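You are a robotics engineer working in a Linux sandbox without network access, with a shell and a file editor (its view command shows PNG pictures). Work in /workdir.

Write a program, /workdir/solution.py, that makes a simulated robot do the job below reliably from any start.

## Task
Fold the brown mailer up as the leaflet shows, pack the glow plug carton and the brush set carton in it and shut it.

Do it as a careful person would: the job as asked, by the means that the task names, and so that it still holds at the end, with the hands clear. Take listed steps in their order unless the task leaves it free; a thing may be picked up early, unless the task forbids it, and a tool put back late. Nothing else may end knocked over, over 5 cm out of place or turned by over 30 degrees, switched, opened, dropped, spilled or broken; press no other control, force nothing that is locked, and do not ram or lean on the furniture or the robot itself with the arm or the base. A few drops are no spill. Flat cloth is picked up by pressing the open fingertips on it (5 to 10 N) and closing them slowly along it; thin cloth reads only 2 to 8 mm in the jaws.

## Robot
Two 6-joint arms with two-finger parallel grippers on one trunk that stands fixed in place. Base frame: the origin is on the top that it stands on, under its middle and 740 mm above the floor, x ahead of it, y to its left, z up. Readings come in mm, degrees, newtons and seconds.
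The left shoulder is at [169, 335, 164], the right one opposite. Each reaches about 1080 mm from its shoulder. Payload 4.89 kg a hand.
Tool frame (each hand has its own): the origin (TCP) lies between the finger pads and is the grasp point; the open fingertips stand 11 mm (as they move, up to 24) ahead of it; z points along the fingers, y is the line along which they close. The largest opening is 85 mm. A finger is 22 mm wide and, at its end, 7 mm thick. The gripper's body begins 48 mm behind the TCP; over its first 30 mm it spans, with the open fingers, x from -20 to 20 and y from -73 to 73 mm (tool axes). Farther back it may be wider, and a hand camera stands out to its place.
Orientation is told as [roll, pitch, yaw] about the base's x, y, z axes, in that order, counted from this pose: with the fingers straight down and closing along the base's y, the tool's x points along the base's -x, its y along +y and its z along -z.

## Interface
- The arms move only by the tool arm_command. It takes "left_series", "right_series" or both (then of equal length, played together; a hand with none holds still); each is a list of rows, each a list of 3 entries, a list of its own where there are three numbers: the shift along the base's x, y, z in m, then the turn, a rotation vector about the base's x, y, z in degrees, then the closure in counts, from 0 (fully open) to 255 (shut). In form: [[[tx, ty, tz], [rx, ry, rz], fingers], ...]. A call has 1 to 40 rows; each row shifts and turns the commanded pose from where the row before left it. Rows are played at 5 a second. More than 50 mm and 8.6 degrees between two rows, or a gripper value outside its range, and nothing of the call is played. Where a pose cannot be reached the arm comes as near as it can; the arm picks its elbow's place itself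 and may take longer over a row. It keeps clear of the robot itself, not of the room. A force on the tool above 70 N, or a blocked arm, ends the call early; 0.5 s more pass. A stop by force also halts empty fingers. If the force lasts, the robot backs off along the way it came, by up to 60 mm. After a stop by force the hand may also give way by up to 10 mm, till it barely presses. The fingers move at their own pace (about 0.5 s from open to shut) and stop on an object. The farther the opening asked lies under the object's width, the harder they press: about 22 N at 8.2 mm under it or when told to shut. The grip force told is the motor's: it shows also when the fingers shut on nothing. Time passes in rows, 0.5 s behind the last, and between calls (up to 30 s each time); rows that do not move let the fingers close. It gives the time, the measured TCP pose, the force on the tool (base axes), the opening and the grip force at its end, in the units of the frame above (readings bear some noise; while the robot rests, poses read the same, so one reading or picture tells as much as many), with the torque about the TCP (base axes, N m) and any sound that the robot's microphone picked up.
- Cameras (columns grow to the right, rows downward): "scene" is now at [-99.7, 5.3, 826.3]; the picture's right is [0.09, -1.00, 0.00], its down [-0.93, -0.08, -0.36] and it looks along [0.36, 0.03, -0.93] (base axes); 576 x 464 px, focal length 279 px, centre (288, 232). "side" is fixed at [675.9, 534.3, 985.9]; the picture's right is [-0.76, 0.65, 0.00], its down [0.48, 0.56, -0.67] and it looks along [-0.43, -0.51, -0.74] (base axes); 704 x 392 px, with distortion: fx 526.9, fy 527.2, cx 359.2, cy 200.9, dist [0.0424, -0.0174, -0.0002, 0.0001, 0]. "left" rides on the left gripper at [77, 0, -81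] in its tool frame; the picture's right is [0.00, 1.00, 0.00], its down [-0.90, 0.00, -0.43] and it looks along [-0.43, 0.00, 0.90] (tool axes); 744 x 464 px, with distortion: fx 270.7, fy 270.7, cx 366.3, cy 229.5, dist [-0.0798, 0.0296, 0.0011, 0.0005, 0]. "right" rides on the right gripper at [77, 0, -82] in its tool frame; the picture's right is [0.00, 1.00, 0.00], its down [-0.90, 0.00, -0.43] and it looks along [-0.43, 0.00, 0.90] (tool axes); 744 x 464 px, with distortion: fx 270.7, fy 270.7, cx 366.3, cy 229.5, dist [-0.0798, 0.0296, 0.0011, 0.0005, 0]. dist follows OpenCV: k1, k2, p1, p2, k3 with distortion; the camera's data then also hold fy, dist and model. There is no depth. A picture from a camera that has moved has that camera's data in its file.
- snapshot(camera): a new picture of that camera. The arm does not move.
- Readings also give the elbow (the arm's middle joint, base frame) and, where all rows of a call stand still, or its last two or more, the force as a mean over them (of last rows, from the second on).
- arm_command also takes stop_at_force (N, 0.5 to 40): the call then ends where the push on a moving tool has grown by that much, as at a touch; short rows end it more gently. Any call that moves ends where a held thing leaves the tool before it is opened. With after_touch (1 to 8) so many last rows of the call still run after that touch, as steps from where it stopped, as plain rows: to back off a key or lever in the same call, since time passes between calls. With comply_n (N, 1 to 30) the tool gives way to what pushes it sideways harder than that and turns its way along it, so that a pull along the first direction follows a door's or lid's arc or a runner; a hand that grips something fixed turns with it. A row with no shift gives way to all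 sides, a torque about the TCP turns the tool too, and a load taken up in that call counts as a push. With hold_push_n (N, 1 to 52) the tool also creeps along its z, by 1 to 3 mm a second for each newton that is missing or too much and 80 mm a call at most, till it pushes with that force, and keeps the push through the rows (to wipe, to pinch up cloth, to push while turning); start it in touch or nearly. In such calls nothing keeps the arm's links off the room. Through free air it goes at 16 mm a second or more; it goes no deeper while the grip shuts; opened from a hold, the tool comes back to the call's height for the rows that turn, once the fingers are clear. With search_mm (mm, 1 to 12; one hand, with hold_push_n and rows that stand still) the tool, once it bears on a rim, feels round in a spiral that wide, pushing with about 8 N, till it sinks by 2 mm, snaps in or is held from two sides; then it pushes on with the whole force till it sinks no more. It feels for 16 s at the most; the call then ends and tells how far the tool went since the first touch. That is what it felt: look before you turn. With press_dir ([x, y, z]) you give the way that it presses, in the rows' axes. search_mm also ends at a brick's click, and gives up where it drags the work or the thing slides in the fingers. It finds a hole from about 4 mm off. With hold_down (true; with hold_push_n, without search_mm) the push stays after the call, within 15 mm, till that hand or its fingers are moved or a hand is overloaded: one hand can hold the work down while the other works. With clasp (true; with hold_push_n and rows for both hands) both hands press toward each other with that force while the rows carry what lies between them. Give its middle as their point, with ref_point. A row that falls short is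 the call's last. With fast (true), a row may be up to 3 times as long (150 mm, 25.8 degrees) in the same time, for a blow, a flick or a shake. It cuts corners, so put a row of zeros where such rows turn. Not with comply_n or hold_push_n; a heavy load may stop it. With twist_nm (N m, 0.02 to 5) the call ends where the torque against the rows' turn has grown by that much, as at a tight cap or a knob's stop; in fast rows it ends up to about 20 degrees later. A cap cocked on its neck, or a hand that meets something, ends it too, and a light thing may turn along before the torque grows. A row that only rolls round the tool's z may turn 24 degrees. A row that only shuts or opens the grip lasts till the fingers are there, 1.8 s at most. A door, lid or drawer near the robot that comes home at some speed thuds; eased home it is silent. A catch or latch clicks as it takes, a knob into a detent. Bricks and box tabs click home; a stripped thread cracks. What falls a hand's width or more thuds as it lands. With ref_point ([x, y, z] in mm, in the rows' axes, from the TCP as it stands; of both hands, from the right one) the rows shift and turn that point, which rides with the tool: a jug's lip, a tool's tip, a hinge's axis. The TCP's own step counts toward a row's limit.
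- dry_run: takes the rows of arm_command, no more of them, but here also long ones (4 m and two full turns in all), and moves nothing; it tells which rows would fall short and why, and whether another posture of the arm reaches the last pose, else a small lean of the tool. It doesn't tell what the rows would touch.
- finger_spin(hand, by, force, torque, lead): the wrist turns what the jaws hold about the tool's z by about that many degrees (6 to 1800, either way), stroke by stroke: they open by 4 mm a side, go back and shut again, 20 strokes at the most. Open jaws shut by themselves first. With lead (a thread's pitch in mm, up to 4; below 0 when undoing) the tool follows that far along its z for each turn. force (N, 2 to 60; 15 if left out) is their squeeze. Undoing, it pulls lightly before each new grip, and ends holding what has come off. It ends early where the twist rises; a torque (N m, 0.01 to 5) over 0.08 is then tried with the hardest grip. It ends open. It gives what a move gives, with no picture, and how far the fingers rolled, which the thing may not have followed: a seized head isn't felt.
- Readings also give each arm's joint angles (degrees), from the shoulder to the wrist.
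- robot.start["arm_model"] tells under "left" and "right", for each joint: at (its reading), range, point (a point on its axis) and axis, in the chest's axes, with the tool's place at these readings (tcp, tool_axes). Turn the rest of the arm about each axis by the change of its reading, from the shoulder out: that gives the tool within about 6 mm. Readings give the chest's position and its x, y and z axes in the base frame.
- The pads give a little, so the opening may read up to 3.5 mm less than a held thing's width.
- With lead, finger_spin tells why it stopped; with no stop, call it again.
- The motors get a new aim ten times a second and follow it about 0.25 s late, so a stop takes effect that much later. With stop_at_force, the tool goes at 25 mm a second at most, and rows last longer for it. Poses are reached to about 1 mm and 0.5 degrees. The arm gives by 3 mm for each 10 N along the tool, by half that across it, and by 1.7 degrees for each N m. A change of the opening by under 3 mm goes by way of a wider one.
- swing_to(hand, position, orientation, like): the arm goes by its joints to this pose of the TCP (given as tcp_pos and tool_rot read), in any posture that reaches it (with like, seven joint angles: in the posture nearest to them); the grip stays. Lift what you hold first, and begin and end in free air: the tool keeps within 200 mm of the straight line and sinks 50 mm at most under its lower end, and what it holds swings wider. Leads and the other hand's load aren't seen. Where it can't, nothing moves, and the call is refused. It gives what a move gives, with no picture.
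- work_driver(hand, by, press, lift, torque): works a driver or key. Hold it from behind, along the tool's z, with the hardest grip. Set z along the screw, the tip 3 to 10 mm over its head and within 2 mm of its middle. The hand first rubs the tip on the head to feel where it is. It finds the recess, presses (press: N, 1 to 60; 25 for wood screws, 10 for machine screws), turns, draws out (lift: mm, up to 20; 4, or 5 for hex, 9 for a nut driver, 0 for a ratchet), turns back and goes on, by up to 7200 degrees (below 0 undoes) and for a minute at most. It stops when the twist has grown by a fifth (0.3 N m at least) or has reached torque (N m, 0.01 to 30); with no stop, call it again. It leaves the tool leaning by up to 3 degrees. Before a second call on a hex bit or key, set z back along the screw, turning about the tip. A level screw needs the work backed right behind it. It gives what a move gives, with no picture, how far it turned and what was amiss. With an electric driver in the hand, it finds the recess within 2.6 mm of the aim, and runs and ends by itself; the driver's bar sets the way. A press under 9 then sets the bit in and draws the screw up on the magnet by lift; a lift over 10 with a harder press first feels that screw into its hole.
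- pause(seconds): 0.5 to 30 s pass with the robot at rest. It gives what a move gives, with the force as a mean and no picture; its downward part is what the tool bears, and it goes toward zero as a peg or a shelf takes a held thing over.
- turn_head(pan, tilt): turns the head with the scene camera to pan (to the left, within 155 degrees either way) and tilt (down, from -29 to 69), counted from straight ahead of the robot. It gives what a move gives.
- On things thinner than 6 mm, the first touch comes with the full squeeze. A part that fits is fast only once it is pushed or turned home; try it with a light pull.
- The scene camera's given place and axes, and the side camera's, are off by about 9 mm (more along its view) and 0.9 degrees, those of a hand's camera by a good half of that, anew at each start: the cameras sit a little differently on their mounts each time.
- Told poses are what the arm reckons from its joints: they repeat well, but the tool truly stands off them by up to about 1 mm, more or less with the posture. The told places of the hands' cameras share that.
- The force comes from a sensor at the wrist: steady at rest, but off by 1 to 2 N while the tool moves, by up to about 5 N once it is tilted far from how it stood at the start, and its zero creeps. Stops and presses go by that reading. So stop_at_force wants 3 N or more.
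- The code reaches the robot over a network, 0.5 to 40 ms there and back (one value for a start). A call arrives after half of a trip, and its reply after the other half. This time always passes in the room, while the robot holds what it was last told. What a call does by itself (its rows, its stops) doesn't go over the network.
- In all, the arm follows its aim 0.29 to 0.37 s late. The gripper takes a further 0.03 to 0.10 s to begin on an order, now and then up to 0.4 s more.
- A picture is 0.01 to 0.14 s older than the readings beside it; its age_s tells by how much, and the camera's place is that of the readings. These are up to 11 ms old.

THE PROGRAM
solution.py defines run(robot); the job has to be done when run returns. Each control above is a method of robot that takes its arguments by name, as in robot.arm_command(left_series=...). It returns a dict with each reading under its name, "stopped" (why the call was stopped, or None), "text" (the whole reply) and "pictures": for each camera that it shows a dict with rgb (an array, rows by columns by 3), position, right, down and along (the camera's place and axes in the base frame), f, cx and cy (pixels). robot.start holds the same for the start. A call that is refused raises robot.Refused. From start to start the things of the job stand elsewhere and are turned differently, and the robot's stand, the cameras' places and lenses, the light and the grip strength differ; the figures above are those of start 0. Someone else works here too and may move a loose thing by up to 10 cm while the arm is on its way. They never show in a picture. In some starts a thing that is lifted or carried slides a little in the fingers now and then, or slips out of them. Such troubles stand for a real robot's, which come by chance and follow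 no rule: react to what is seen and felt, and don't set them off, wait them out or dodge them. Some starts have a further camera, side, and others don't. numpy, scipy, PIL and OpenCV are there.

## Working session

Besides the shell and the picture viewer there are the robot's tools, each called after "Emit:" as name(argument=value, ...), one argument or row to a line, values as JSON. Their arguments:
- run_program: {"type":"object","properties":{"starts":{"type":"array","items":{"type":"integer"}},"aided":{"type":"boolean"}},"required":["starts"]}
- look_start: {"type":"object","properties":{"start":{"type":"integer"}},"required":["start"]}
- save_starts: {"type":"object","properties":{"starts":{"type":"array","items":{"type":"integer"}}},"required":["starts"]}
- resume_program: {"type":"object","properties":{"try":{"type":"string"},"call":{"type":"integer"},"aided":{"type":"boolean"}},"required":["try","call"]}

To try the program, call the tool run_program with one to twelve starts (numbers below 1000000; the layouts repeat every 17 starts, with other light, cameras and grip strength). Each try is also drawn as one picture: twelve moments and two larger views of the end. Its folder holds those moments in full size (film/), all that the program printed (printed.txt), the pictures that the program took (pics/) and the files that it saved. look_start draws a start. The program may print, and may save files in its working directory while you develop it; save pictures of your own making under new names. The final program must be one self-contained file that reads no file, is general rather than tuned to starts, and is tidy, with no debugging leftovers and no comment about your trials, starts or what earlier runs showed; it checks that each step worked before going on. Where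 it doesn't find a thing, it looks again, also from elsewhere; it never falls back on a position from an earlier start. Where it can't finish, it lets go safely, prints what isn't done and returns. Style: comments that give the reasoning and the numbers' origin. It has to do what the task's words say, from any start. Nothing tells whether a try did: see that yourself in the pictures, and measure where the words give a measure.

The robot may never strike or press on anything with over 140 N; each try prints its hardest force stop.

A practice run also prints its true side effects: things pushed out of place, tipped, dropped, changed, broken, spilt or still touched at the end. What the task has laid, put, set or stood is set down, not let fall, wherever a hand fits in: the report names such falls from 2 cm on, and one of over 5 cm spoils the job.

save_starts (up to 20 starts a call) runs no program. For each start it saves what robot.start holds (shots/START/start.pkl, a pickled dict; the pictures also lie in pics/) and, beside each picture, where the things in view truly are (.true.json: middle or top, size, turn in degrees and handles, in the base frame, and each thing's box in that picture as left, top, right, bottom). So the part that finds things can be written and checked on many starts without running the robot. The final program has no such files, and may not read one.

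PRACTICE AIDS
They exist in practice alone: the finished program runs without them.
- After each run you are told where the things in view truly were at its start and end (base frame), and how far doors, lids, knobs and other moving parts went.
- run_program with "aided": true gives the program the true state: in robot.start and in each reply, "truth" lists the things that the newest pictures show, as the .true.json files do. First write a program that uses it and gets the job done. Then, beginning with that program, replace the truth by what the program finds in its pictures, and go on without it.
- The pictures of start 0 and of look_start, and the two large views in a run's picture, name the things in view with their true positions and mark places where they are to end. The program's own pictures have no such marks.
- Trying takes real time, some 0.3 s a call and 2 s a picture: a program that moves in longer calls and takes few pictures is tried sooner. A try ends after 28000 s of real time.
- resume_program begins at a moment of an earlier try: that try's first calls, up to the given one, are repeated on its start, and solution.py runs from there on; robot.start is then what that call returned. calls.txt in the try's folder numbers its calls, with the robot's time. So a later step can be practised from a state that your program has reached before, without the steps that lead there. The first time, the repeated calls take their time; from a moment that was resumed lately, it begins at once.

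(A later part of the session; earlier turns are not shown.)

Emit:
run_program(
  starts=[10],
  aided=true,
)

```text
start 10: the program ran to its end; ended at 15 s after 16 calls; force stops 0; side effects: none; picture: runs/002_start10/film.png
truly, at the start (base frame, mm): brown mailer middle [142.0, -71.0, 2.0], turned -90.0 degrees; glow plug carton middle [173.0, 218.0, 9.0], turned 7.0 degrees; brown mailer inside top [146.0, -71.0, 3.0], turned -90.0 degrees; brush set carton middle [308.0, -332.0, 10.0], turned -130.0 degrees; notebook middle [660.0, -520.0, 7.0], turned -102.0 degrees; leaflet middle [531.0, -168.0, 133.0], turned -108.0 degrees; pen pot middle [710.0, 300.0, 49.0], turned -90.0 degrees; brown mailer tuck flap middle [395.0, -72.0, 2.0], turned to -0.0 degrees (shut 90.0, open 0.0); brown mailer left lid wing middle [314.0, 31.0, 2.0], turned to 0.0 degrees (shut 90.0, open 0.0); brown mailer lid middle [314.0, -72.0, 2.0], turned to -0.0 degrees (shut 90.0, open 0.0)
truly, at the end (base frame, mm): brown mailer middle [142.0, -71.0, 2.0], turned -90.0 degrees; glow plug carton middle [173.0, 218.0, 9.0], turned 7.0 degrees; brown mailer inside top [146.0, -71.0, 3.0], turned -90.0 degrees; brush set carton middle [308.0, -332.0, 10.0], turned -130.0 degrees; brown mailer back wall middle [229.0, -72.0, 2.0], turned to -0.0 degrees (shut 90.0, open 0.0); brown mailer lid middle [314.0, -72.0, 2.0], turned to -0.0 degrees (shut 90.0, open 0.0); brown mailer left back ear middle [228.0, 40.0, 2.0], turned to 0.0 degrees (shut 90.0, open 0.0); brown mailer right back ear middle [227.0, -183.0, 2.0], turned to 0.0 degrees (shut 90.0, open 0.0); brown mailer left lid wing middle [314.0, 31.0, 2.0], turned to 0.0 degrees (shut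 90.0, open 0.0); brown mailer right lid wing middle [313.0, -176.0, 2.0], turned to 0.0 degrees (shut 90.0, open 0.0); brown mailer tuck flap middle [395.0, -72.0, 2.0], turned to -0.0 degrees (shut 90.0, open 0.0); brown mailer left outer wall middle [143.0, 52.0, 2.0], turned to -0.0 degrees (shut 90.0, open 0.0); brown mailer right outer wall middle [142.0, -195.0, 2.0], turned to -0.0 degrees (shut 90.0, open 0.0); brown mailer left wall top middle [143.0, 88.0, 2.0], turned to 0.0 degrees (shut 90.0, open 0.0); brown mailer right wall top middle [142.0, -231.0, 2.0], turned to 0.0 degrees (shut 90.0, open 0.0); brown mailer front wall middle [56.0, -71.0, 2.0], turned to 0.0 degrees (shut 90.0, open 0.0)
truly, parts that move: brown mailer tuck flap turns from 90 (shut) to 0 (open) degrees: -0 at the start, -0 to -0 on the way, -0 at the end; brown mailer left lid wing turns from 90 (shut) to 0 (open) degrees: 0 at the start, 0 to 0 on the way, 0 at the end; brown mailer lid turns from 90 (shut) to 0 (open) degrees: -0 at the start, -0 to -0 on the way, -0 at the end; brown mailer left back ear turns from 90 (shut) to 0 (open) degrees: 0 at the start, 0 to 0 on the way, 0 at the end; brown mailer back wall turns from 90 (shut) to 0 (open) degrees: -0 at the start, -0 to -0 on the way, -0 at the end; brown mailer left wall top turns from 90 (shut) to 0 (open) degrees: 0 at the start, 0 to 0 on the way, 0 at the end; brown mailer left outer wall turns from 90 (shut) to 0 (open) degrees: -0 at the start, -0 to -0 on the way, -0 at the end; brown mailer left inner wall turns from 90 (shut) to 0 (open) degrees: 0 at the start, 0 to 0 on the way, 0 at the end
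t the tool's z of", 'chest position', 'chest axes', 'head pan, tilt', 'truth', 'pictures'] []
time: 13.5
left_tcp_pos: [250.3, -70.1, 250.1]
left_tool_rot: [0.3, 0.2, 0.3]
left_force: [0.2, -0.1, -0.1]
left_moment: [0.04, 0.06, 0.01]
left_gripper_width: 85.3
left_finger_force: 0.0
left_joint angles: [54.0, 4.0, 0.0, 100.0, 103.7, 90.0, 54.3]
left_elbow: [72.0, 392.1, 588.1]
right_tcp_pos: [490.7, -543.3, 300.0]
right_tool_rot: [0.1, -0.1, -0.2]
right_force: [0.8, -0.7, -0.2]
right_moment: [0.11, 0.13, -0.01]
right_gripper_width: 85.3
right_finger_force: 0.0
right_joint angles: [-33.5, -8.5, 0.0, 104.6, 96.2, 89.9, -33.2]
right_elbow: [11.9, -380.0, 583.9]
left joints allow a turn about the tool's z of: [230.0, -120.0]
chest position: [-0.0, -0.1, 164.0]
chest axes: [[1.0, 0.0, 0.0], [0.0, 1.0, 0.0], [0.0, 0.0, 1.0]]
head pan, tilt: [-6.0, 67.8]
['stopped', 'text', 'time', 'left_tcp_pos', 'left_tool_rot', 'left_force', 'left_moment', 'left_gripper_width', 'left_finger_force', 'left_joint angles', 'left_elbow', 'right_tcp_pos', 'right_tool_rot', 'right_force', 'right_moment', 'right_gripper_width', 'right_finger_force', 'right_joint angles', 'right_elbow', "left joints allow a turn about the tool's z of", 'chest position', 'chest axes', 'head pan, tilt', 'truth', 'pictures'] []
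time: 14.8
left_tcp_pos: [249.6, -70.8, 199.7]
left_tool_rot: [0.2, 20.0, 0.1]
left_force: [-1.6, -0.2, -1.8]
left_moment: [0.01, -0.1, 0.01]
left_gripper_width: 85.3
left_finger_force: 0.1
left_joint angles: [47.2, 10.7, 0.0, 98.8, 95.5, 75.6, 45.5]
left_elbow: [107.9, 358.0, 582.1]
right_tcp_pos: [490.7, -543.3, 300.0]
right_tool_rot: [0.1, -0.1, -0.2]
right_force: [0.4, -0.6, -0.2]
right_moment: [0.09, 0.07, 0.0]
right_gripper_width: 85.3
right_finger_force: 0.0
right_joint angles: [-33.5, -8.5, 0.0, 104.7, 96.2, 89.9, -33.3]
right_elbow: [11.9, -380.0, 583.9]
left joints allow a turn about the tool's z of: [220.0, -130.0]
chest position: [-0.0, -0.1, 164.0]
chest axes: [[1.0, 0.0, 0.0], [0.0, 1.0, 0.0], [0.0, 0.0, 1.0]]
head pan, tilt: [-6.0, 67.8]
['stopped', 'text', 'time', 'left_tcp_pos', 'left_tool_rot', 'left_force', 'left_moment', 'left_gripper_width', 'left_finger_force', 'left_joint angles', 'left_elbow', 'right_tcp_pos', 'right_tool_rot', 'right_force', 'right_moment', 'right_gripper_width', 'right_finger_force', 'right_joint angles', 'right_elbow', "left joints allow a turn about the tool's z of", 'chest position', 'chest axes', 'head pan, tilt', 'truth', 'pictures'] []
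```

```bash
cd /workdir; ls -R runs | head -70; head -3 runs/002_start10/printed.txt; cat runs/002_start10/calls.txt | cut -c1-200
```

```text
runs:
002_start10

runs/002_start10:
calls.txt
film
film.png
pics
printed.txt
solution.py

runs/002_start10/film:
00_0s.png
01_0s.png
02_6s.png
03_6s.png
04_6s.png
05_6s.png
06_11s.png
07_11s.png
08_11s.png
09_11s.png
10_15s.png
11_15s.png

runs/002_start10/pics:
000_left.json
000_left.png
000_right.json
000_right.png
000_scene.json
000_scene.png
000_side.json
000_side.png
003_left.json
003_left.png
006_left.json
006_left.png
008_left.json
008_left.png
010_left.json
010_left.png
012_left.json
012_left.png
015_left.json
015_left.png
018_left.json
018_left.png
/workdir/runs/002_start10 ['.link', 'solution.py', 'printed.txt', 'pics'] 3.13.15 (main, Aug  5 2026, 12:25:43) [GCC 15.3.0]
['Refused', 'start']
time: 1.9
1 1.9 s arm_command
2 3.9 s arm_command
3 3.9 s snapshot
4 5.6 s arm_command
5 5.6 s snapshot
6 7.1 s arm_command
7 7.1 s snapshot
8 8.5 s arm_command
9 8.5 s snapshot
10 9.8 s arm_command
11 9.8 s snapshot
12 11.4 s arm_command
13 11.4 s snapshot
14 13.5 s arm_command
15 14.8 s arm_command
16 14.8 s snapshot
```

```bash
cd /workdir; python3 -c "
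from PIL import Image
W=Image.new('RGB',(744*2,464*3))
for k,i in enumerate(['003','006','008','010','012','015']): W.paste(Image.open(f'runs/002_start10/pics/{i}_left.png'),((k%2)*744,(k//2)*464))
W.save('pics/m0.png')
Image.open('runs/002_start10/pics/018_left.png').resize((1488,928),Image.LANCZOS).save('pics/m1.png')
"
```

```text
(no output)
```

View /workdir/pics/m0.png

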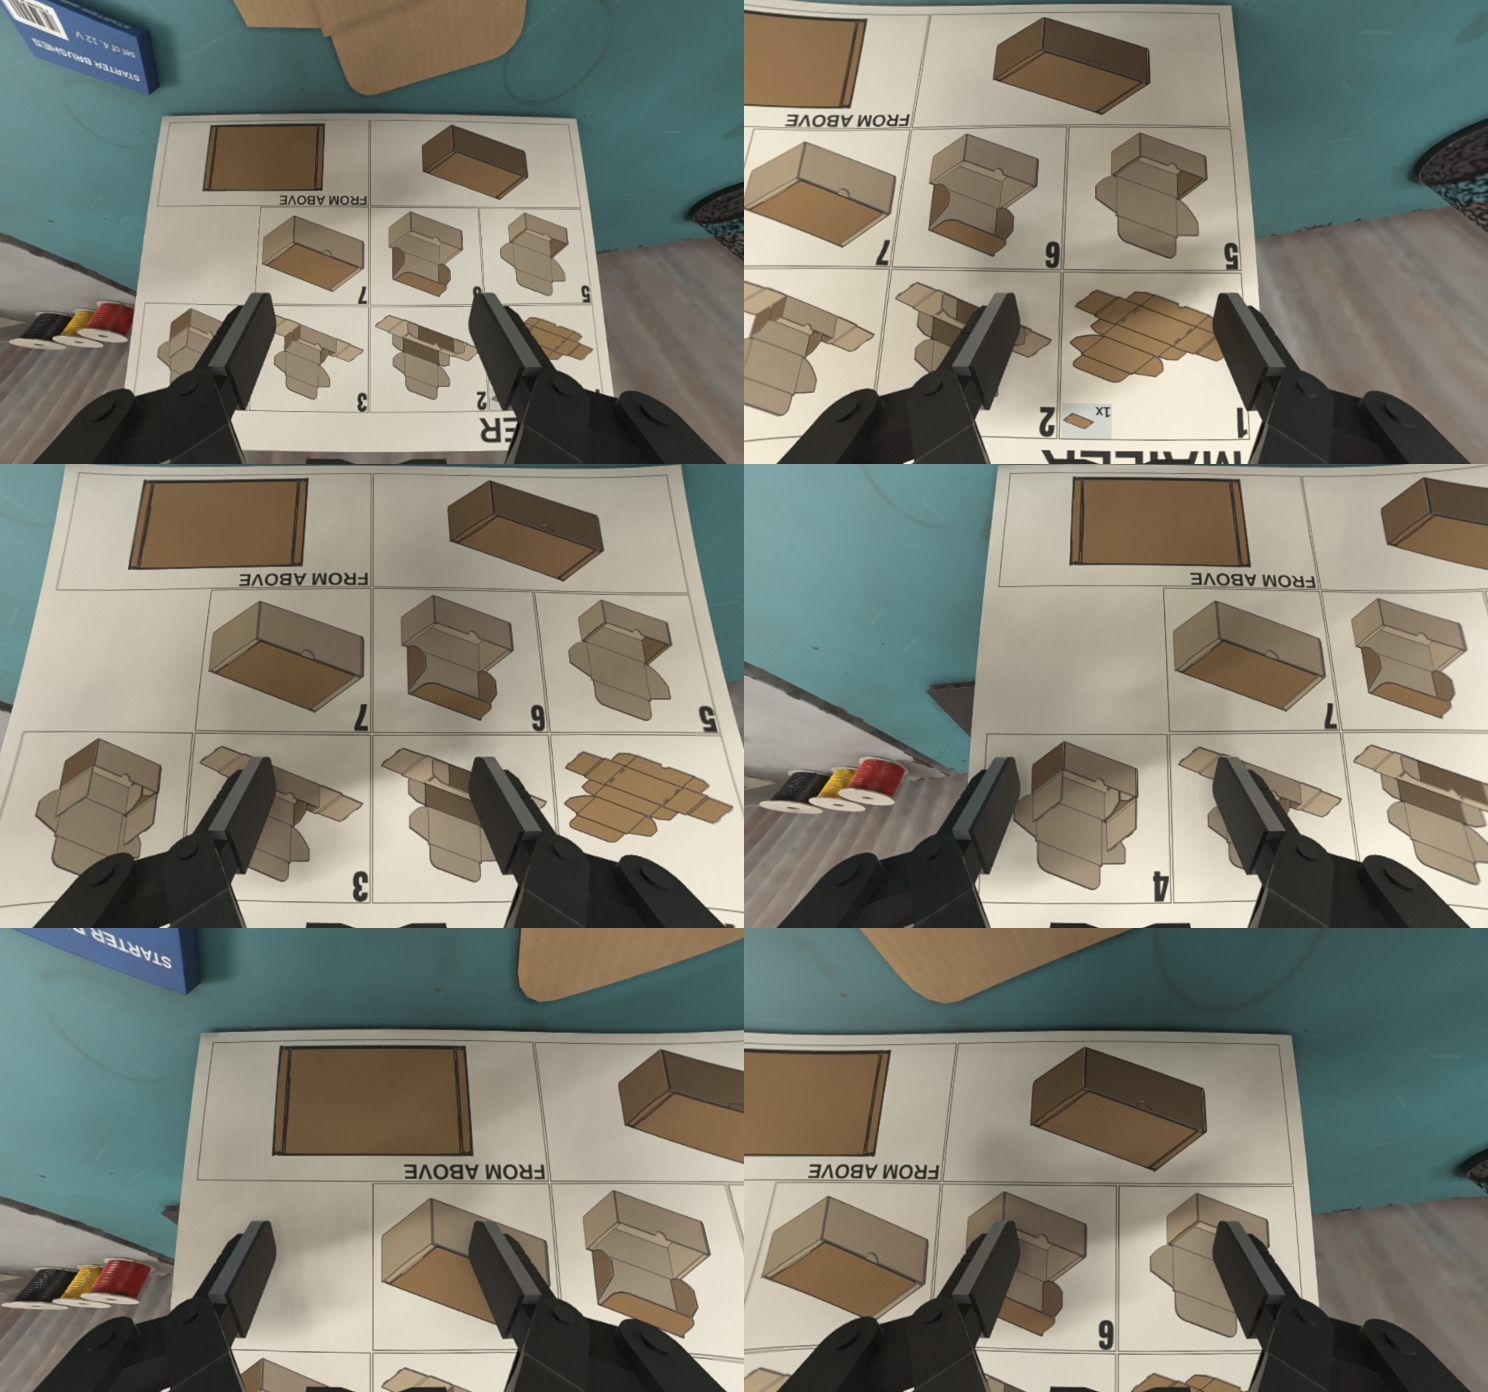

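View /workdir/pics/m1.png

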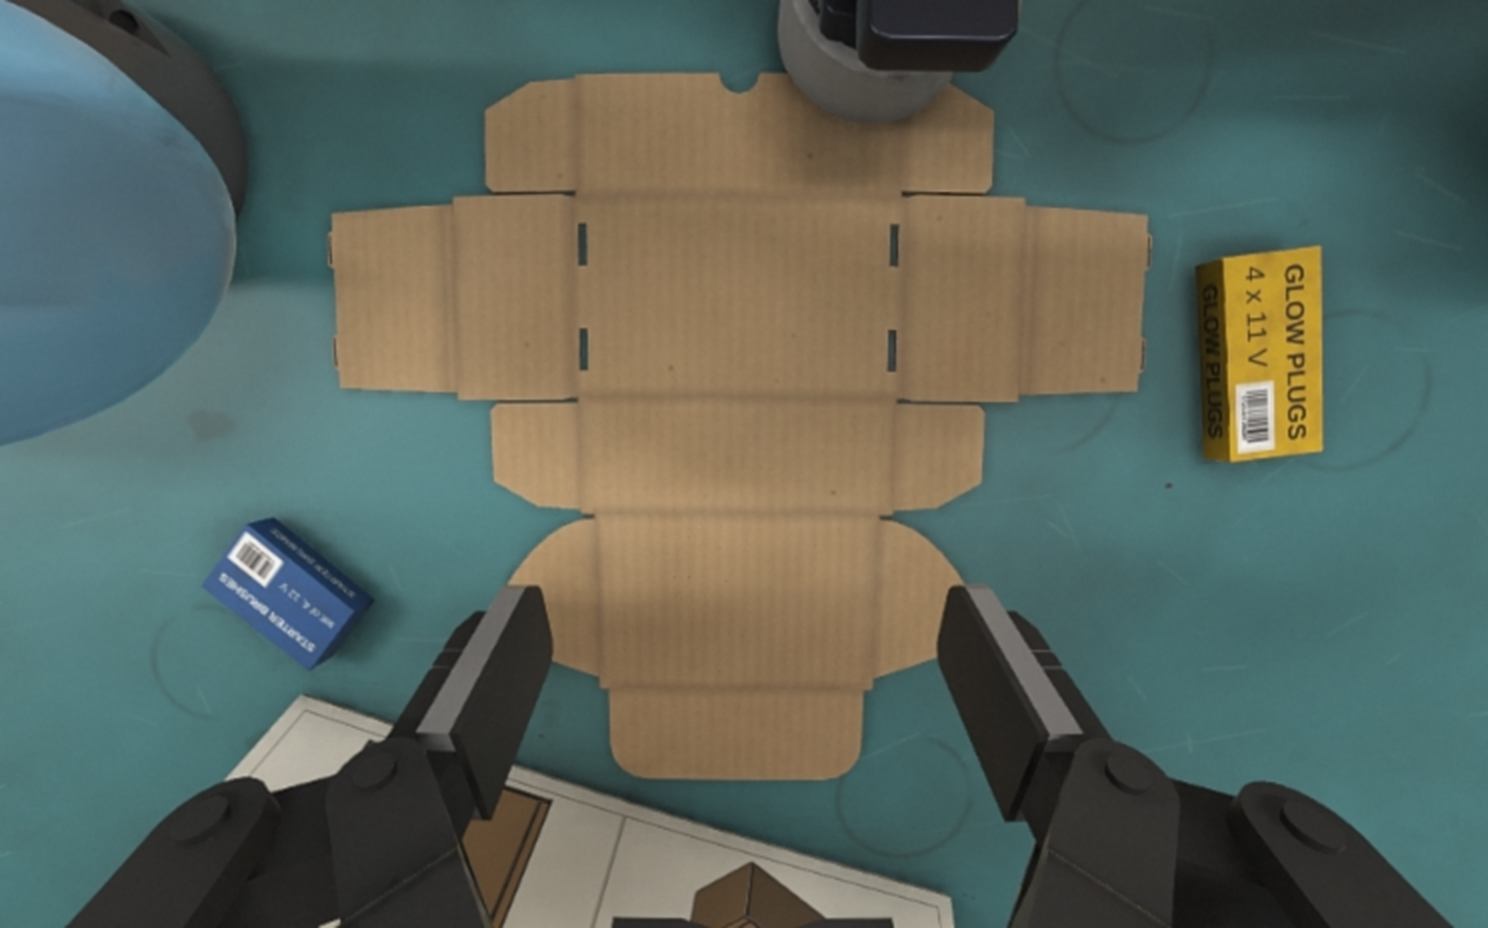

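```bash
cd /workdir; python3 -c "
from PIL import Image
p='runs/002_start10/pics/'
def c(n,b,s=4):
    im=Image.open(p+n+'_left.png').crop(b).rotate(180); return im.resize((int(im.width*s),int(im.height*s)),Image.LANCZOS)
W=Image.new('RGB',(1700,1300),'white')
W.paste(c('010',(590,260,744,440),3.4),(0,0))
W.paste(c('006',(0,260,160,440),3.4),(540,0))
W.paste(c('010',(250,260,430,440),3.4),(1090,0))
W.paste(c('008',(540,120,720,270),3.1),(0,630))
W.paste(c('008',(370,120,550,270),3.1),(560,630))
W.paste(c('008',(200,120,380,270),3.1),(1120,630))
W.save('pics/m0.png')
"
```

```text
(no output)
```

View /workdir/pics/m0.png

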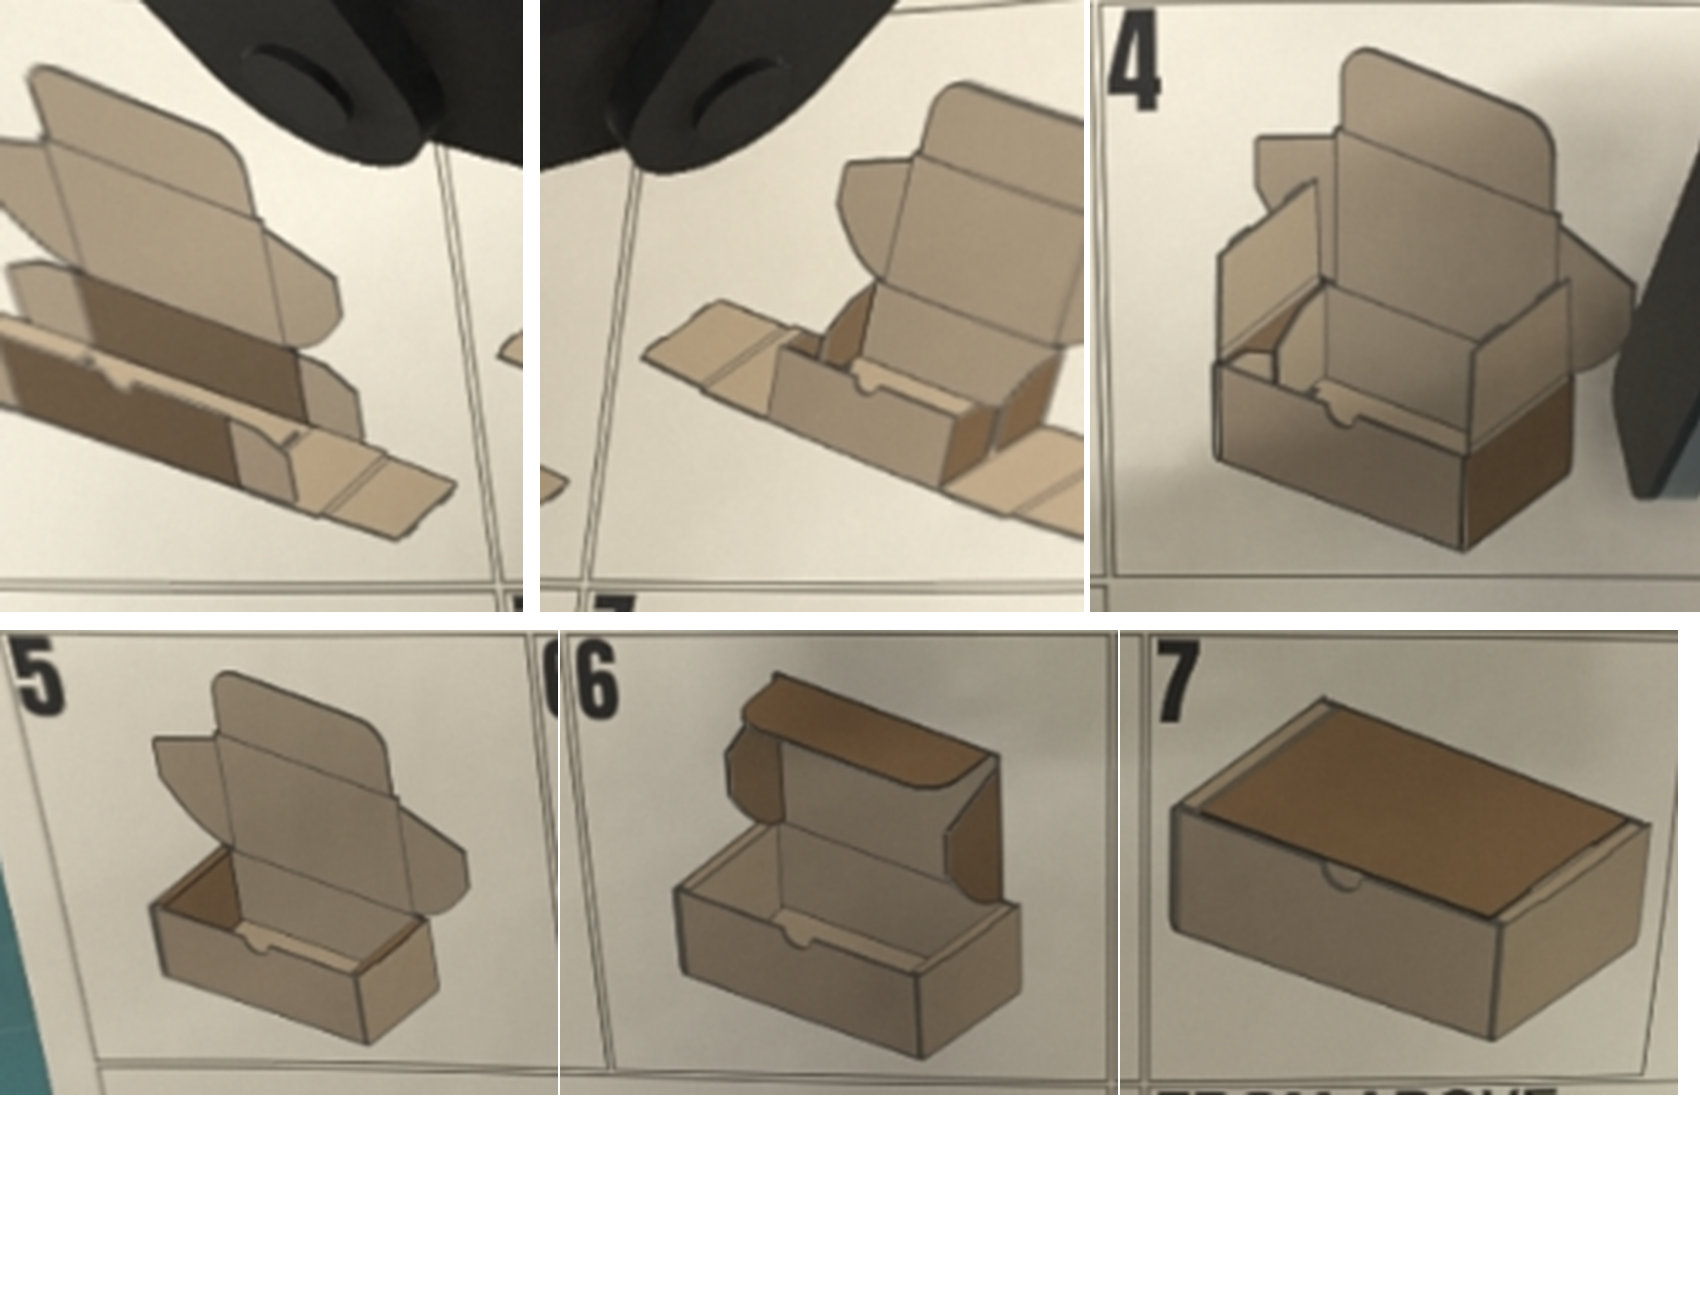

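```bash
cd /workdir; mkdir -p dev; cat > dev/vis.py <<'EOF'
import numpy as np, json, cv2
from PIL import Image
def load(path):
    c=json.load(open(path.replace('.png','.json')))
    c={k:(np.array(v,float) if isinstance(v,list) else v) for k,v in c.items()}
    c['rgb']=np.array(Image.open(path).convert('RGB'))
    return c
def project(c,P):
    d=np.asarray(P,float)-c['position']
    z=d@c['along']; x=d@c['right']/z; y=d@c['down']/z
    if 'dist' in c:
        k1,k2,p1,p2,k3=c['dist']; r2=x*x+y*y; s=1+k1*r2+k2*r2*r2+k3*r2**3
        x,y=x*s+2*p1*x*y+p2*(r2+2*x*x), y*s+p1*(r2+2*y*y)+2*p2*x*y
    return np.stack([c['cx']+c['f']*x,c['cy']+c.get('fy',c['f'])*y],-1)
def ortho(c,o,ang,xr,yr,res,z):
    X,Y=np.meshgrid(np.arange(xr[0],xr[1],res),np.arange(yr[1],yr[0],-res))
    a=np.radians(ang)
    P=np.stack([o[0]+X*np.cos(a)-Y*np.sin(a),o[1]+X*np.sin(a)+Y*np.cos(a),0*X+z],-1)
    uv=project(c,P).astype(np.float32)
    return cv2.remap(c['rgb'],uv[...,0],uv[...,1],cv2.INTER_CUBIC)
EOF
python3 -c "
import sys; sys.path.insert(0,'dev')
from vis import *
c=load('runs/002_start10/pics/018_left.png')
r=1/3
im=ortho(c,(142.4,-71.4),-0.2,(-140,310),(-250,250),r,3)
for x in range(-140,310,20):
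    u=int((x+140)/r); cv2.line(im,(u,0),(u,12),(255,255,0),1); cv2.putText(im,str(x),(u-12,25),0,0.4,(255,255,0))
    for y in range(-240,250,20): cv2.circle(im,(u,int((250-y)/r)),1,(255,0,0),-1)
for y in range(-240,250,20):
    v=int((250-y)/r); cv2.putText(im,str(y),(0,v+4),0,0.4,(255,255,0))
Image.fromarray(im).save('pics/m0.png')
"
```

```text
(no output)
```

View /workdir/pics/m0.png

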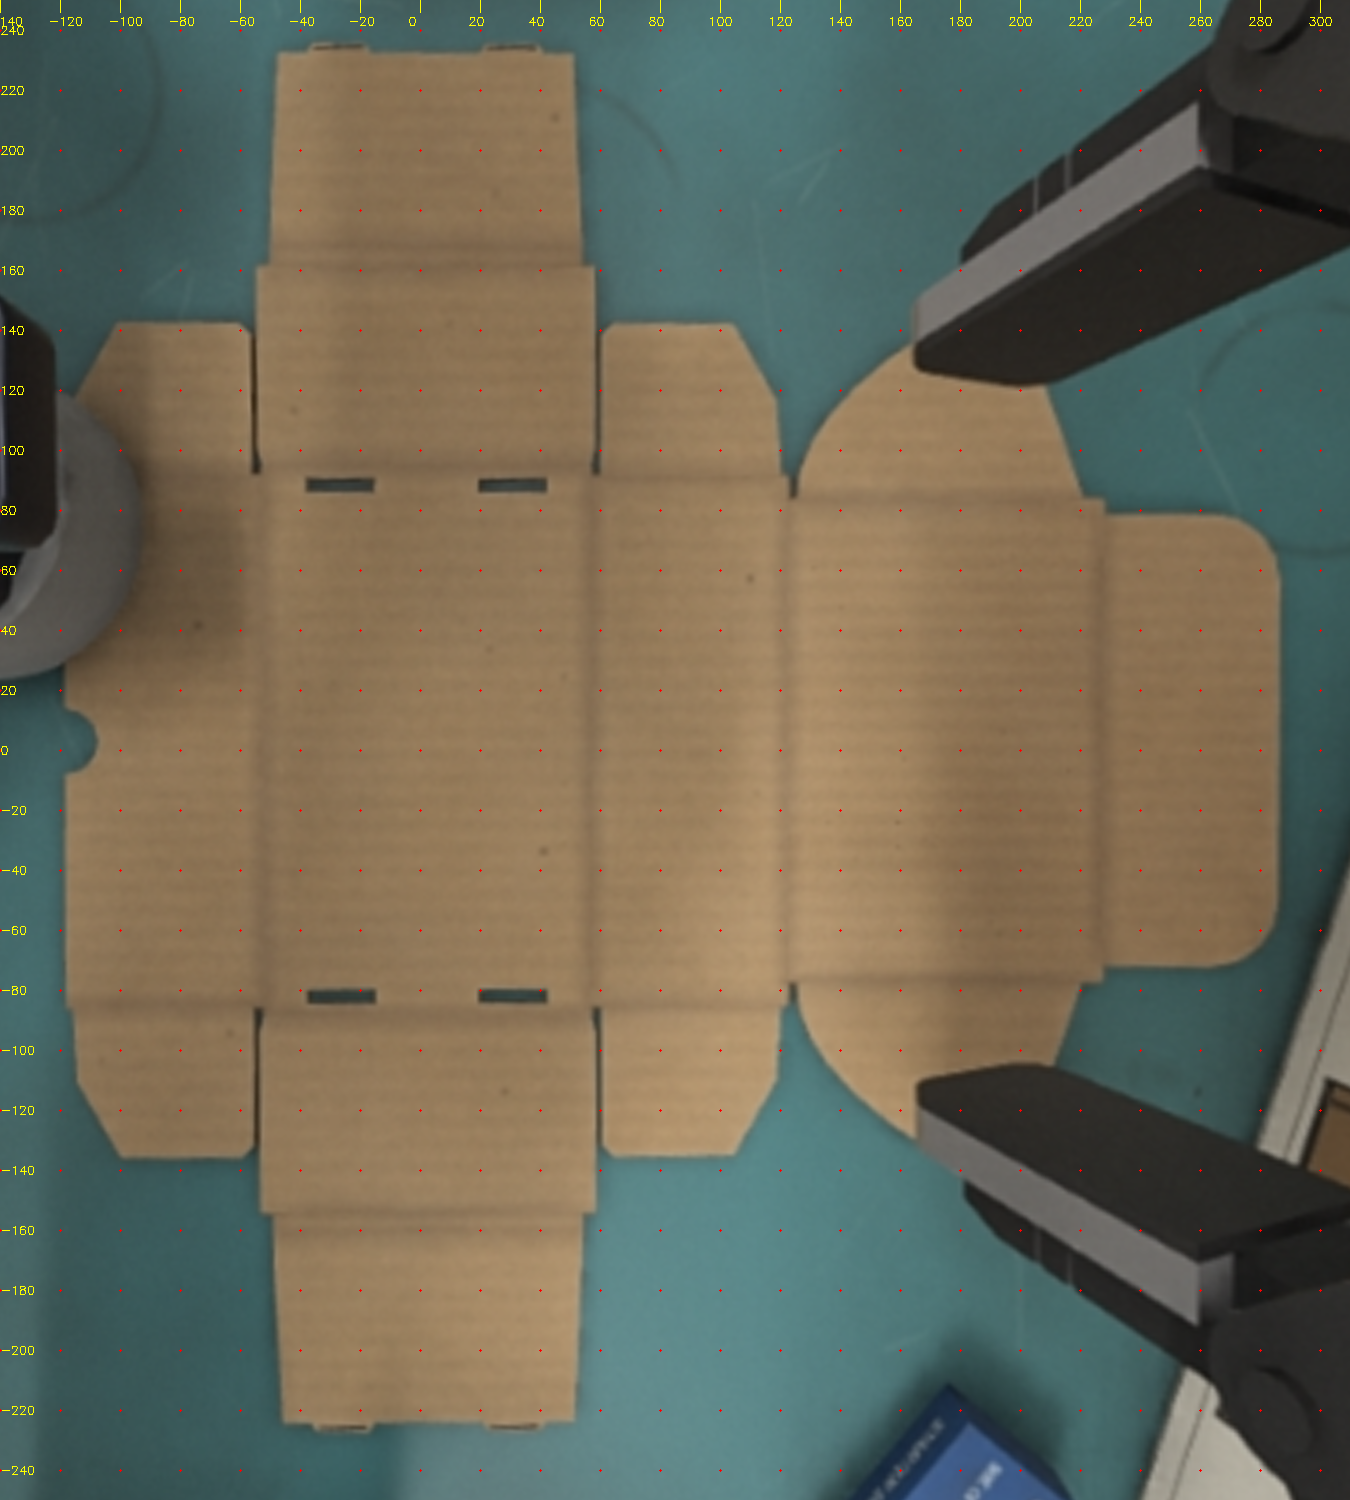

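```bash
cd /workdir; cat > dev/lib.py <<'EOF'
import numpy as np
from scipy.spatial.transform import Rotation as Rot
np.set_printoptions(precision=1,suppress=True,linewidth=200)
R0=np.diag([-1.,1,-1])
A=lambda *a: np.array(a,float)
def unit(v): v=np.asarray(v,float); return v/np.linalg.norm(v)
def rpy2R(r): return Rot.from_euler('xyz',r,degrees=True).as_matrix()@R0
def R2rpy(R): return Rot.from_matrix(R@R0).as_euler('xyz',degrees=True)
def rot(ax,deg): return Rot.from_rotvec(unit(ax)*deg,degrees=True).as_matrix()
def axes(z,x):
    z=unit(z); x=np.asarray(x,float); x=unit(x-z*(x@z)); return np.stack([x,np.cross(z,x),z],1)
sind=lambda a: np.sin(np.radians(a)); cosd=lambda a: np.cos(np.radians(a))
H=('left','right')
class Bot:
    def __init__(s,robot):
        s.robot=robot; s.r=robot.start; s.cmd={}; s.g={}; s.verbose=True; s.n=0
        s.truth={}; s.upd()
        for h in H:
            s.sync(h); s.g[h]=255 if s.r[h+'_gripper_width']<3 else int(np.clip((85.2-s.r[h+'_gripper_width'])*3,0,255))
    def upd(s):
        for t in s.r.get('truth',[]) or []: s.truth[t['name'].replace('brown mailer ','')]=t
    def pos(s,h): return np.array(s.r[h+'_tcp_pos'],float)
    def R(s,h): return rpy2R(s.r[h+'_tool_rot'])
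    def F(s,h): return np.array(s.r[h+'_force'],float)
    def sync(s,h): s.cmd[h]=(s.pos(h),s.R(h))
    def rows(s,h,way,v,w):
        p,R=s.cmd[h]; g=s.g[h]; out=[]
        for wp in way:
            q,Q=wp[0],wp[1]; 
            if q is None: q=p
            if Q is None: Q=R
            g2=wp[2] if len(wp)>2 and wp[2] is not None else g
            d=np.asarray(q,float)-p; rv=Rot.from_matrix(Q@R.T).as_rotvec(degrees=True)
            n=int(max(1,np.ceil(np.linalg.norm(d)/v-1e-6),np.ceil(np.linalg.norm(rv)/w-1e-6)))
            for i in range(n): out.append([list(map(float,d/n/1000)),list(map(float,rv/n)),int(g2)])
            p,R,g=np.asarray(q,float),Q,g2
        return out,(p,R),g
    def move(s,left=None,right=None,v=40,w=8,tag='',**kw):
        plan={h:s.rows(h,way,v,w) for h,way in (('left',left),('right',right)) if way}
        n=max(len(p[0]) for p in plan.values())
        for h,(rows,_,g) in plan.items(): rows+= [[[0,0,0],[0,0,0],int(g)]]*(n-len(rows))
        for i in range(0,n,40):
            s.r=s.robot.arm_command(**{h+'_series':p[0][i:i+40] for h,p in plan.items()},**kw); s.n+=1
            if s.r['stopped']: break
        s.upd()
        for h,(_,c,g) in plan.items():
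            s.cmd[h]=c; s.g[h]=g
            err=s.pos(h)-c[0]
            if s.verbose: print(f"#{s.n} {tag} {h[0]} p{s.pos(h)} e{err} F{s.F(h)} w{s.r[h+'_gripper_width']} j{np.array(s.r[h+'_joint angles']).round().astype(int)[[0,1,3,4,5,6]]}",s.r['stopped'] or '',s.extra())
            if s.r['stopped'] or 'hold_push_n' in kw: s.sync(h)
        return s.r
    def extra(s):
        return ' | '.join(l for l in s.r['text'].split('\n') if not l.startswith(('time','left_','right_','chest','head pan','left joints','right joints','truth','stopped')))[:300]
    def go(s,h,*way,**kw): return s.move(**{h:list(way)},**kw)
    def snap(s,cam):
        r=s.robot.snapshot(camera=cam); s.n+=1
        tt=r.get('truth',[]) or []
        for t in tt: s.truth[t['name'].replace('brown mailer ','')]=t
        if tt: print(f'#{s.n} snap',cam,' '.join(f"{t['name'].replace('brown mailer ','')}={t['now']:.0f}" for t in tt if 'now' in t and abs(t['now'])>0.5), [ (t['centre'],t['yaw'],t.get('tilt')) for t in tt if t['name']=='brown mailer'])
        return r['pictures'][cam]
EOF
cat > solution.py <<'EOF'
import sys; sys.path.insert(0,'/workdir/dev')
from lib import *
def run(robot):
    b=Bot(robot)
    R=rpy2R([0,0,0])
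    b.go('left',(A(300,0,300),R,255),(A(230,-30,150),R),(A(230,-30,40),R))
    b.go('left',(A(230,-30,20),R),stop_at_force=3,v=2)
    print(b.r['text'])
    b.go('left',(None,None),(None,None),(None,None))
    for i in range(3):
        b.go('left',(b.cmd['left'][0]-A(0,0,1),None),(None,None),(None,None),(None,None))
    b.go('left',(b.cmd['left'][0]+A(20,0,0),None),v=5)
    b.snap('side')
    b.go('left',(b.cmd['left'][0]+A(0,40,0),None),v=5)
    b.go('left',(b.cmd['left'][0]+A(-40,0,0),None),v=5)
    b.snap('side')
    b.go('left',(b.cmd['left'][0]+A(0,0,0),rpy2R([0,0,15])),w=3)
    b.snap('side')
    b.go('left',(b.cmd['left'][0]+A(0,0,50),None))
    b.snap('left')
EOF
```

```text
(no output)
```

Emit:
run_program(
  starts=[10],
  aided=true,
)

```text
start 10: the program ran to its end; ended at 20 s after 15 calls; force stops 0; side effects: none; picture: runs/003_start10/film.png
truly, at the start (base frame, mm): brown mailer middle [142.0, -71.0, 2.0], turned -90.0 degrees; glow plug carton middle [173.0, 218.0, 9.0], turned 7.0 degrees; brown mailer inside top [146.0, -71.0, 3.0], turned -90.0 degrees; brush set carton middle [308.0, -332.0, 10.0], turned -130.0 degrees; notebook middle [660.0, -520.0, 7.0], turned -102.0 degrees; leaflet middle [531.0, -168.0, 133.0], turned -108.0 degrees; pen pot middle [710.0, 300.0, 49.0], turned -90.0 degrees; brown mailer tuck flap middle [395.0, -72.0, 2.0], turned to -0.0 degrees (shut 90.0, open 0.0); brown mailer left lid wing middle [314.0, 31.0, 2.0], turned to 0.0 degrees (shut 90.0, open 0.0); brown mailer lid middle [314.0, -72.0, 2.0], turned to -0.0 degrees (shut 90.0, open 0.0)
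truly, at the end (base frame, mm): brown mailer middle [132.0, -49.0, 2.0], turned -87.0 degrees; glow plug carton middle [173.0, 218.0, 9.0], turned 7.0 degrees; brown mailer inside top [136.0, -49.0, 3.0], turned -87.0 degrees; brush set carton middle [308.0, -332.0, 10.0], turned -130.0 degrees; brown mailer back wall middle [218.0, -45.0, 2.0], turned to -0.0 degrees (shut 90.0, open 0.0); brown mailer left back ear middle [212.0, 66.0, 2.0], turned to 0.1 degrees (shut 90.0, open 0.0); brown mailer left lid wing middle [298.0, 63.0, 2.0], turned to 0.1 degrees (shut 90.0, open 0.0); brown mailer lid middle [303.0, -41.0, 2.0], turned to 0.0 degrees (shut 90.0, open 0.0); brown mailer left outer wall middle [126.0, 74.0, 2.0], turned to 0.0 degrees (shut 90.0, open 0.0); brown mailer left wall top middle [124.0, 110.0, 2.0], turned to 0.0 degrees (shut 90.0, open 0.0); brown mailer left inner wall middle [123.0, 145.0, 2.0], turned to -0.0 degrees (shut 90.0, open 0.0); brown mailer right back ear middle [222.0, -156.0, 2.0], turned to 0.1 degrees (shut 90.0, open 0.0); brown mailer left front ear middle [42.0, 58.0, 2.0], turned to 0.0 degrees (shut 90.0, open 0.0); brown mailer front wall middle [46.0, -53.0, 2.0], turned to 0.0 degrees (shut 90.0, open 0.0); brown mailer tuck flap middle [384.0, -37.0, 2.0], turned to -0.0 degrees (shut 90.0, open 0.0); brown mailer right lid wing middle [308.0, -144.0, 2.0], turned to 0.1 degrees (shut 90.0, open 0.0)
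truly, parts that move: brown mailer tuck flap turns from 90 (shut) to 0 (open) degrees: -0 at the start, -0 to -0 on the way, -0 at the end; brown mailer left lid wing turns from 90 (shut) to 0 (open) degrees: 0 at the start, 0 to 0.1 on the way, 0.1 at the end; brown mailer lid turns from 90 (shut) to 0 (open) degrees: -0 at the start, -0 to -0 on the way, 0 at the end; brown mailer back wall turns from 90 (shut) to 0 (open) degrees: -0 at the start, -0 to -0 on the way, -0 at the end; brown mailer left back ear turns from 90 (shut) to 0 (open) degrees: 0 at the start, 0 to 0.1 on the way, 0.1 at the end; brown mailer left outer wall turns from 90 (shut) to 0 (open) degrees: -0 at the start, -0 to -0 on the way, 0 at the end; brown mailer left wall top turns from 90 (shut) to 0 (open) degrees: 0 at the start, 0 to 0 on the way, 0 at the end; brown mailer right back ear turns from 90 (shut) to 0 (open) degrees: 0 at the start, 0 to 0.1 on the way, 0.1 at the end
#1  l p[229.8 -30.1  39.8] e[-0.2 -0.1 -0.2] F[ 0.1 -0.2  0.1] w0.0 j[ 53  14 125 139  90  53]  
#2  l p[230.1 -30.   26.6] e[0.1 0.  6.6] F[ 0.  -0.1  0.7] w0.0 j[ 53  16 125 141  90  53] stopped in row 9 (left hand): the force on the tool changed by as much as was asked; the commanded pose now lies on the row's line, as far along as the tool got 
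time: 6.0
left_tcp_pos: [230.1, -30.0, 26.6]
left_tool_rot: [0.0, 0.0, 0.0]
left_force: [0.0, -0.1, 0.7]
left_moment: [0.01, 0.02, 0.02]
left_gripper_width: 0.0
left_finger_force: 16.4
left_joint angles: [53.1, 15.7, 0.0, 125.2, 141.0, 90.0, 53.2]
left_elbow: [124.1, 324.0, 573.1]
right_tcp_pos: [490.8, -543.2, 300.1]
right_tool_rot: [0.1, -0.1, -0.2]
right_force: [-0.4, -1.1, -0.9]
right_moment: [0.15, -0.07, 0.0]
right_gripper_width: 85.3
right_finger_force: 0.0
right_joint angles: [-33.4, -8.5, 0.0, 104.6, 96.2, 89.9, -33.2]
right_elbow: [11.9, -380.0, 583.9]
left joints allow a turn about the tool's z of: [220.0, -120.0]
chest position: [-0.0, -0.1, 164.0]
chest axes: [[1.0, 0.0, 0.0], [0.0, 1.0, 0.0], [0.0, 0.0, 1.0]]
head pan, tilt: [-6.0, 67.8]
stopped in row 9 (left hand): the force on the tool changed by as much as was asked; the commanded pose now lies on the row's line, as far along as the tool got
#3  l p[230.1 -30.   26.6] e[0. 0. 0.] F[-0.3 -0.2  0.4] w0.0 j[ 53  16 125 141  90  53]  
#4  l p[230.1 -30.   26.5] e[0.  0.  0.9] F[-0.5  0.2  2.6] w0.0 j[ 53  16 125 141  90  53]  
#5  l p[230.1 -30.   26.4] e[0.  0.  1.8] F[-1.   0.9  5.3] w0.0 j[ 53  16 125 141  90  53]  
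#6  l p[230.1 -30.1  26.4] e[ 0.  -0.1  2.8] F[-1.3  1.8  8.4] w0.0 j[ 53  16 125 141  90  53]  
#7  l p[249.8 -30.6  26.5] e[-0.3 -0.6  2.9] F[-3.8 -0.8  9.4] w0.0 j[ 51  17 124 141  90  51]  
#8 snap side  [([157.0, -72.0, 2.0], -91.0, 0)]
#9  l p[250.6   8.3  26.5] e[ 0.5 -1.7  2.9] F[-0.1 -3.8  7.6] w0.0 j[ 48  13 130 143  90  48]  
#10  l p[212.5   9.4  26.4] e[ 2.4 -0.6  2.8] F[3.9 0.  8.3] w0.0 j[ 52  11 132 143  90  52]  
#11 snap side  [([132.0, -49.0, 2.0], -87.0, 0)]
#12  l p[211.3   9.4  26.3] e[ 1.2 -0.6  2.7] F[0.4 1.7 9.7] w0.0 j[ 52  11 132 143  90  67]  
#13 snap side  [([132.0, -49.0, 2.0], -87.0, 0)]
#14  l p[210.   10.   73.3] e[-0.1  0.  -0.3] F[ 0.1 -0.1 -0.5] w0.0 j[ 52   4 130 134  90  67]  
#15 snap left  [([132.0, -49.0, 2.0], -87.0, 0)]
```

```bash
cd /workdir; cat > solution.py <<'EOF'
import sys; sys.path.insert(0,'/workdir/dev')
from lib import *
def run(robot):
    b=Bot(robot)
    R=rpy2R([0,0,0])
    b.go('left',(A(300,-67,280),R,255),(A(200,-165,150),R),(A(200,-165,40),R))
    b.go('left',(A(200,-165,20),R),stop_at_force=3,v=2)
    b.go('left',(b.cmd['left'][0]-A(0,0,3),None),(None,None),(None,None),(None,None))
    for i in range(4): b.go('left',(b.cmd['left'][0]+A(0,10,0),None),v=5)
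    b.snap('scene')
    b.go('left',(b.cmd['left'][0]-A(0,0,4),None),(None,None),(None,None),(None,None))
    for i in range(4): b.go('left',(b.cmd['left'][0]+A(0,10,0),None),v=5)
    b.snap('scene')
    b.go('left',(b.cmd['left'][0]+A(0,0,30),None,0),(None,None),(None,None),(None,None))
    b.go('left',(b.cmd['left'][0]-A(0,0,50),R),stop_at_force=3,v=2)
    b.go('left',(b.cmd['left'][0]-A(0,0,3),None),(None,None),(None,None),(None,None))
    for i in range(4): b.go('left',(b.cmd['left'][0]+A(0,10,0),None),v=5)
    b.snap('scene')
    b.go('left',(b.cmd['left'][0]+A(0,0,0),rpy2R([0,0,-15])),w=3)
    b.snap('scene')
    b.go('left',(b.cmd['left'][0]+A(0,0,50),None))
    b.snap('left')
EOF
```

```text
(no output)
```

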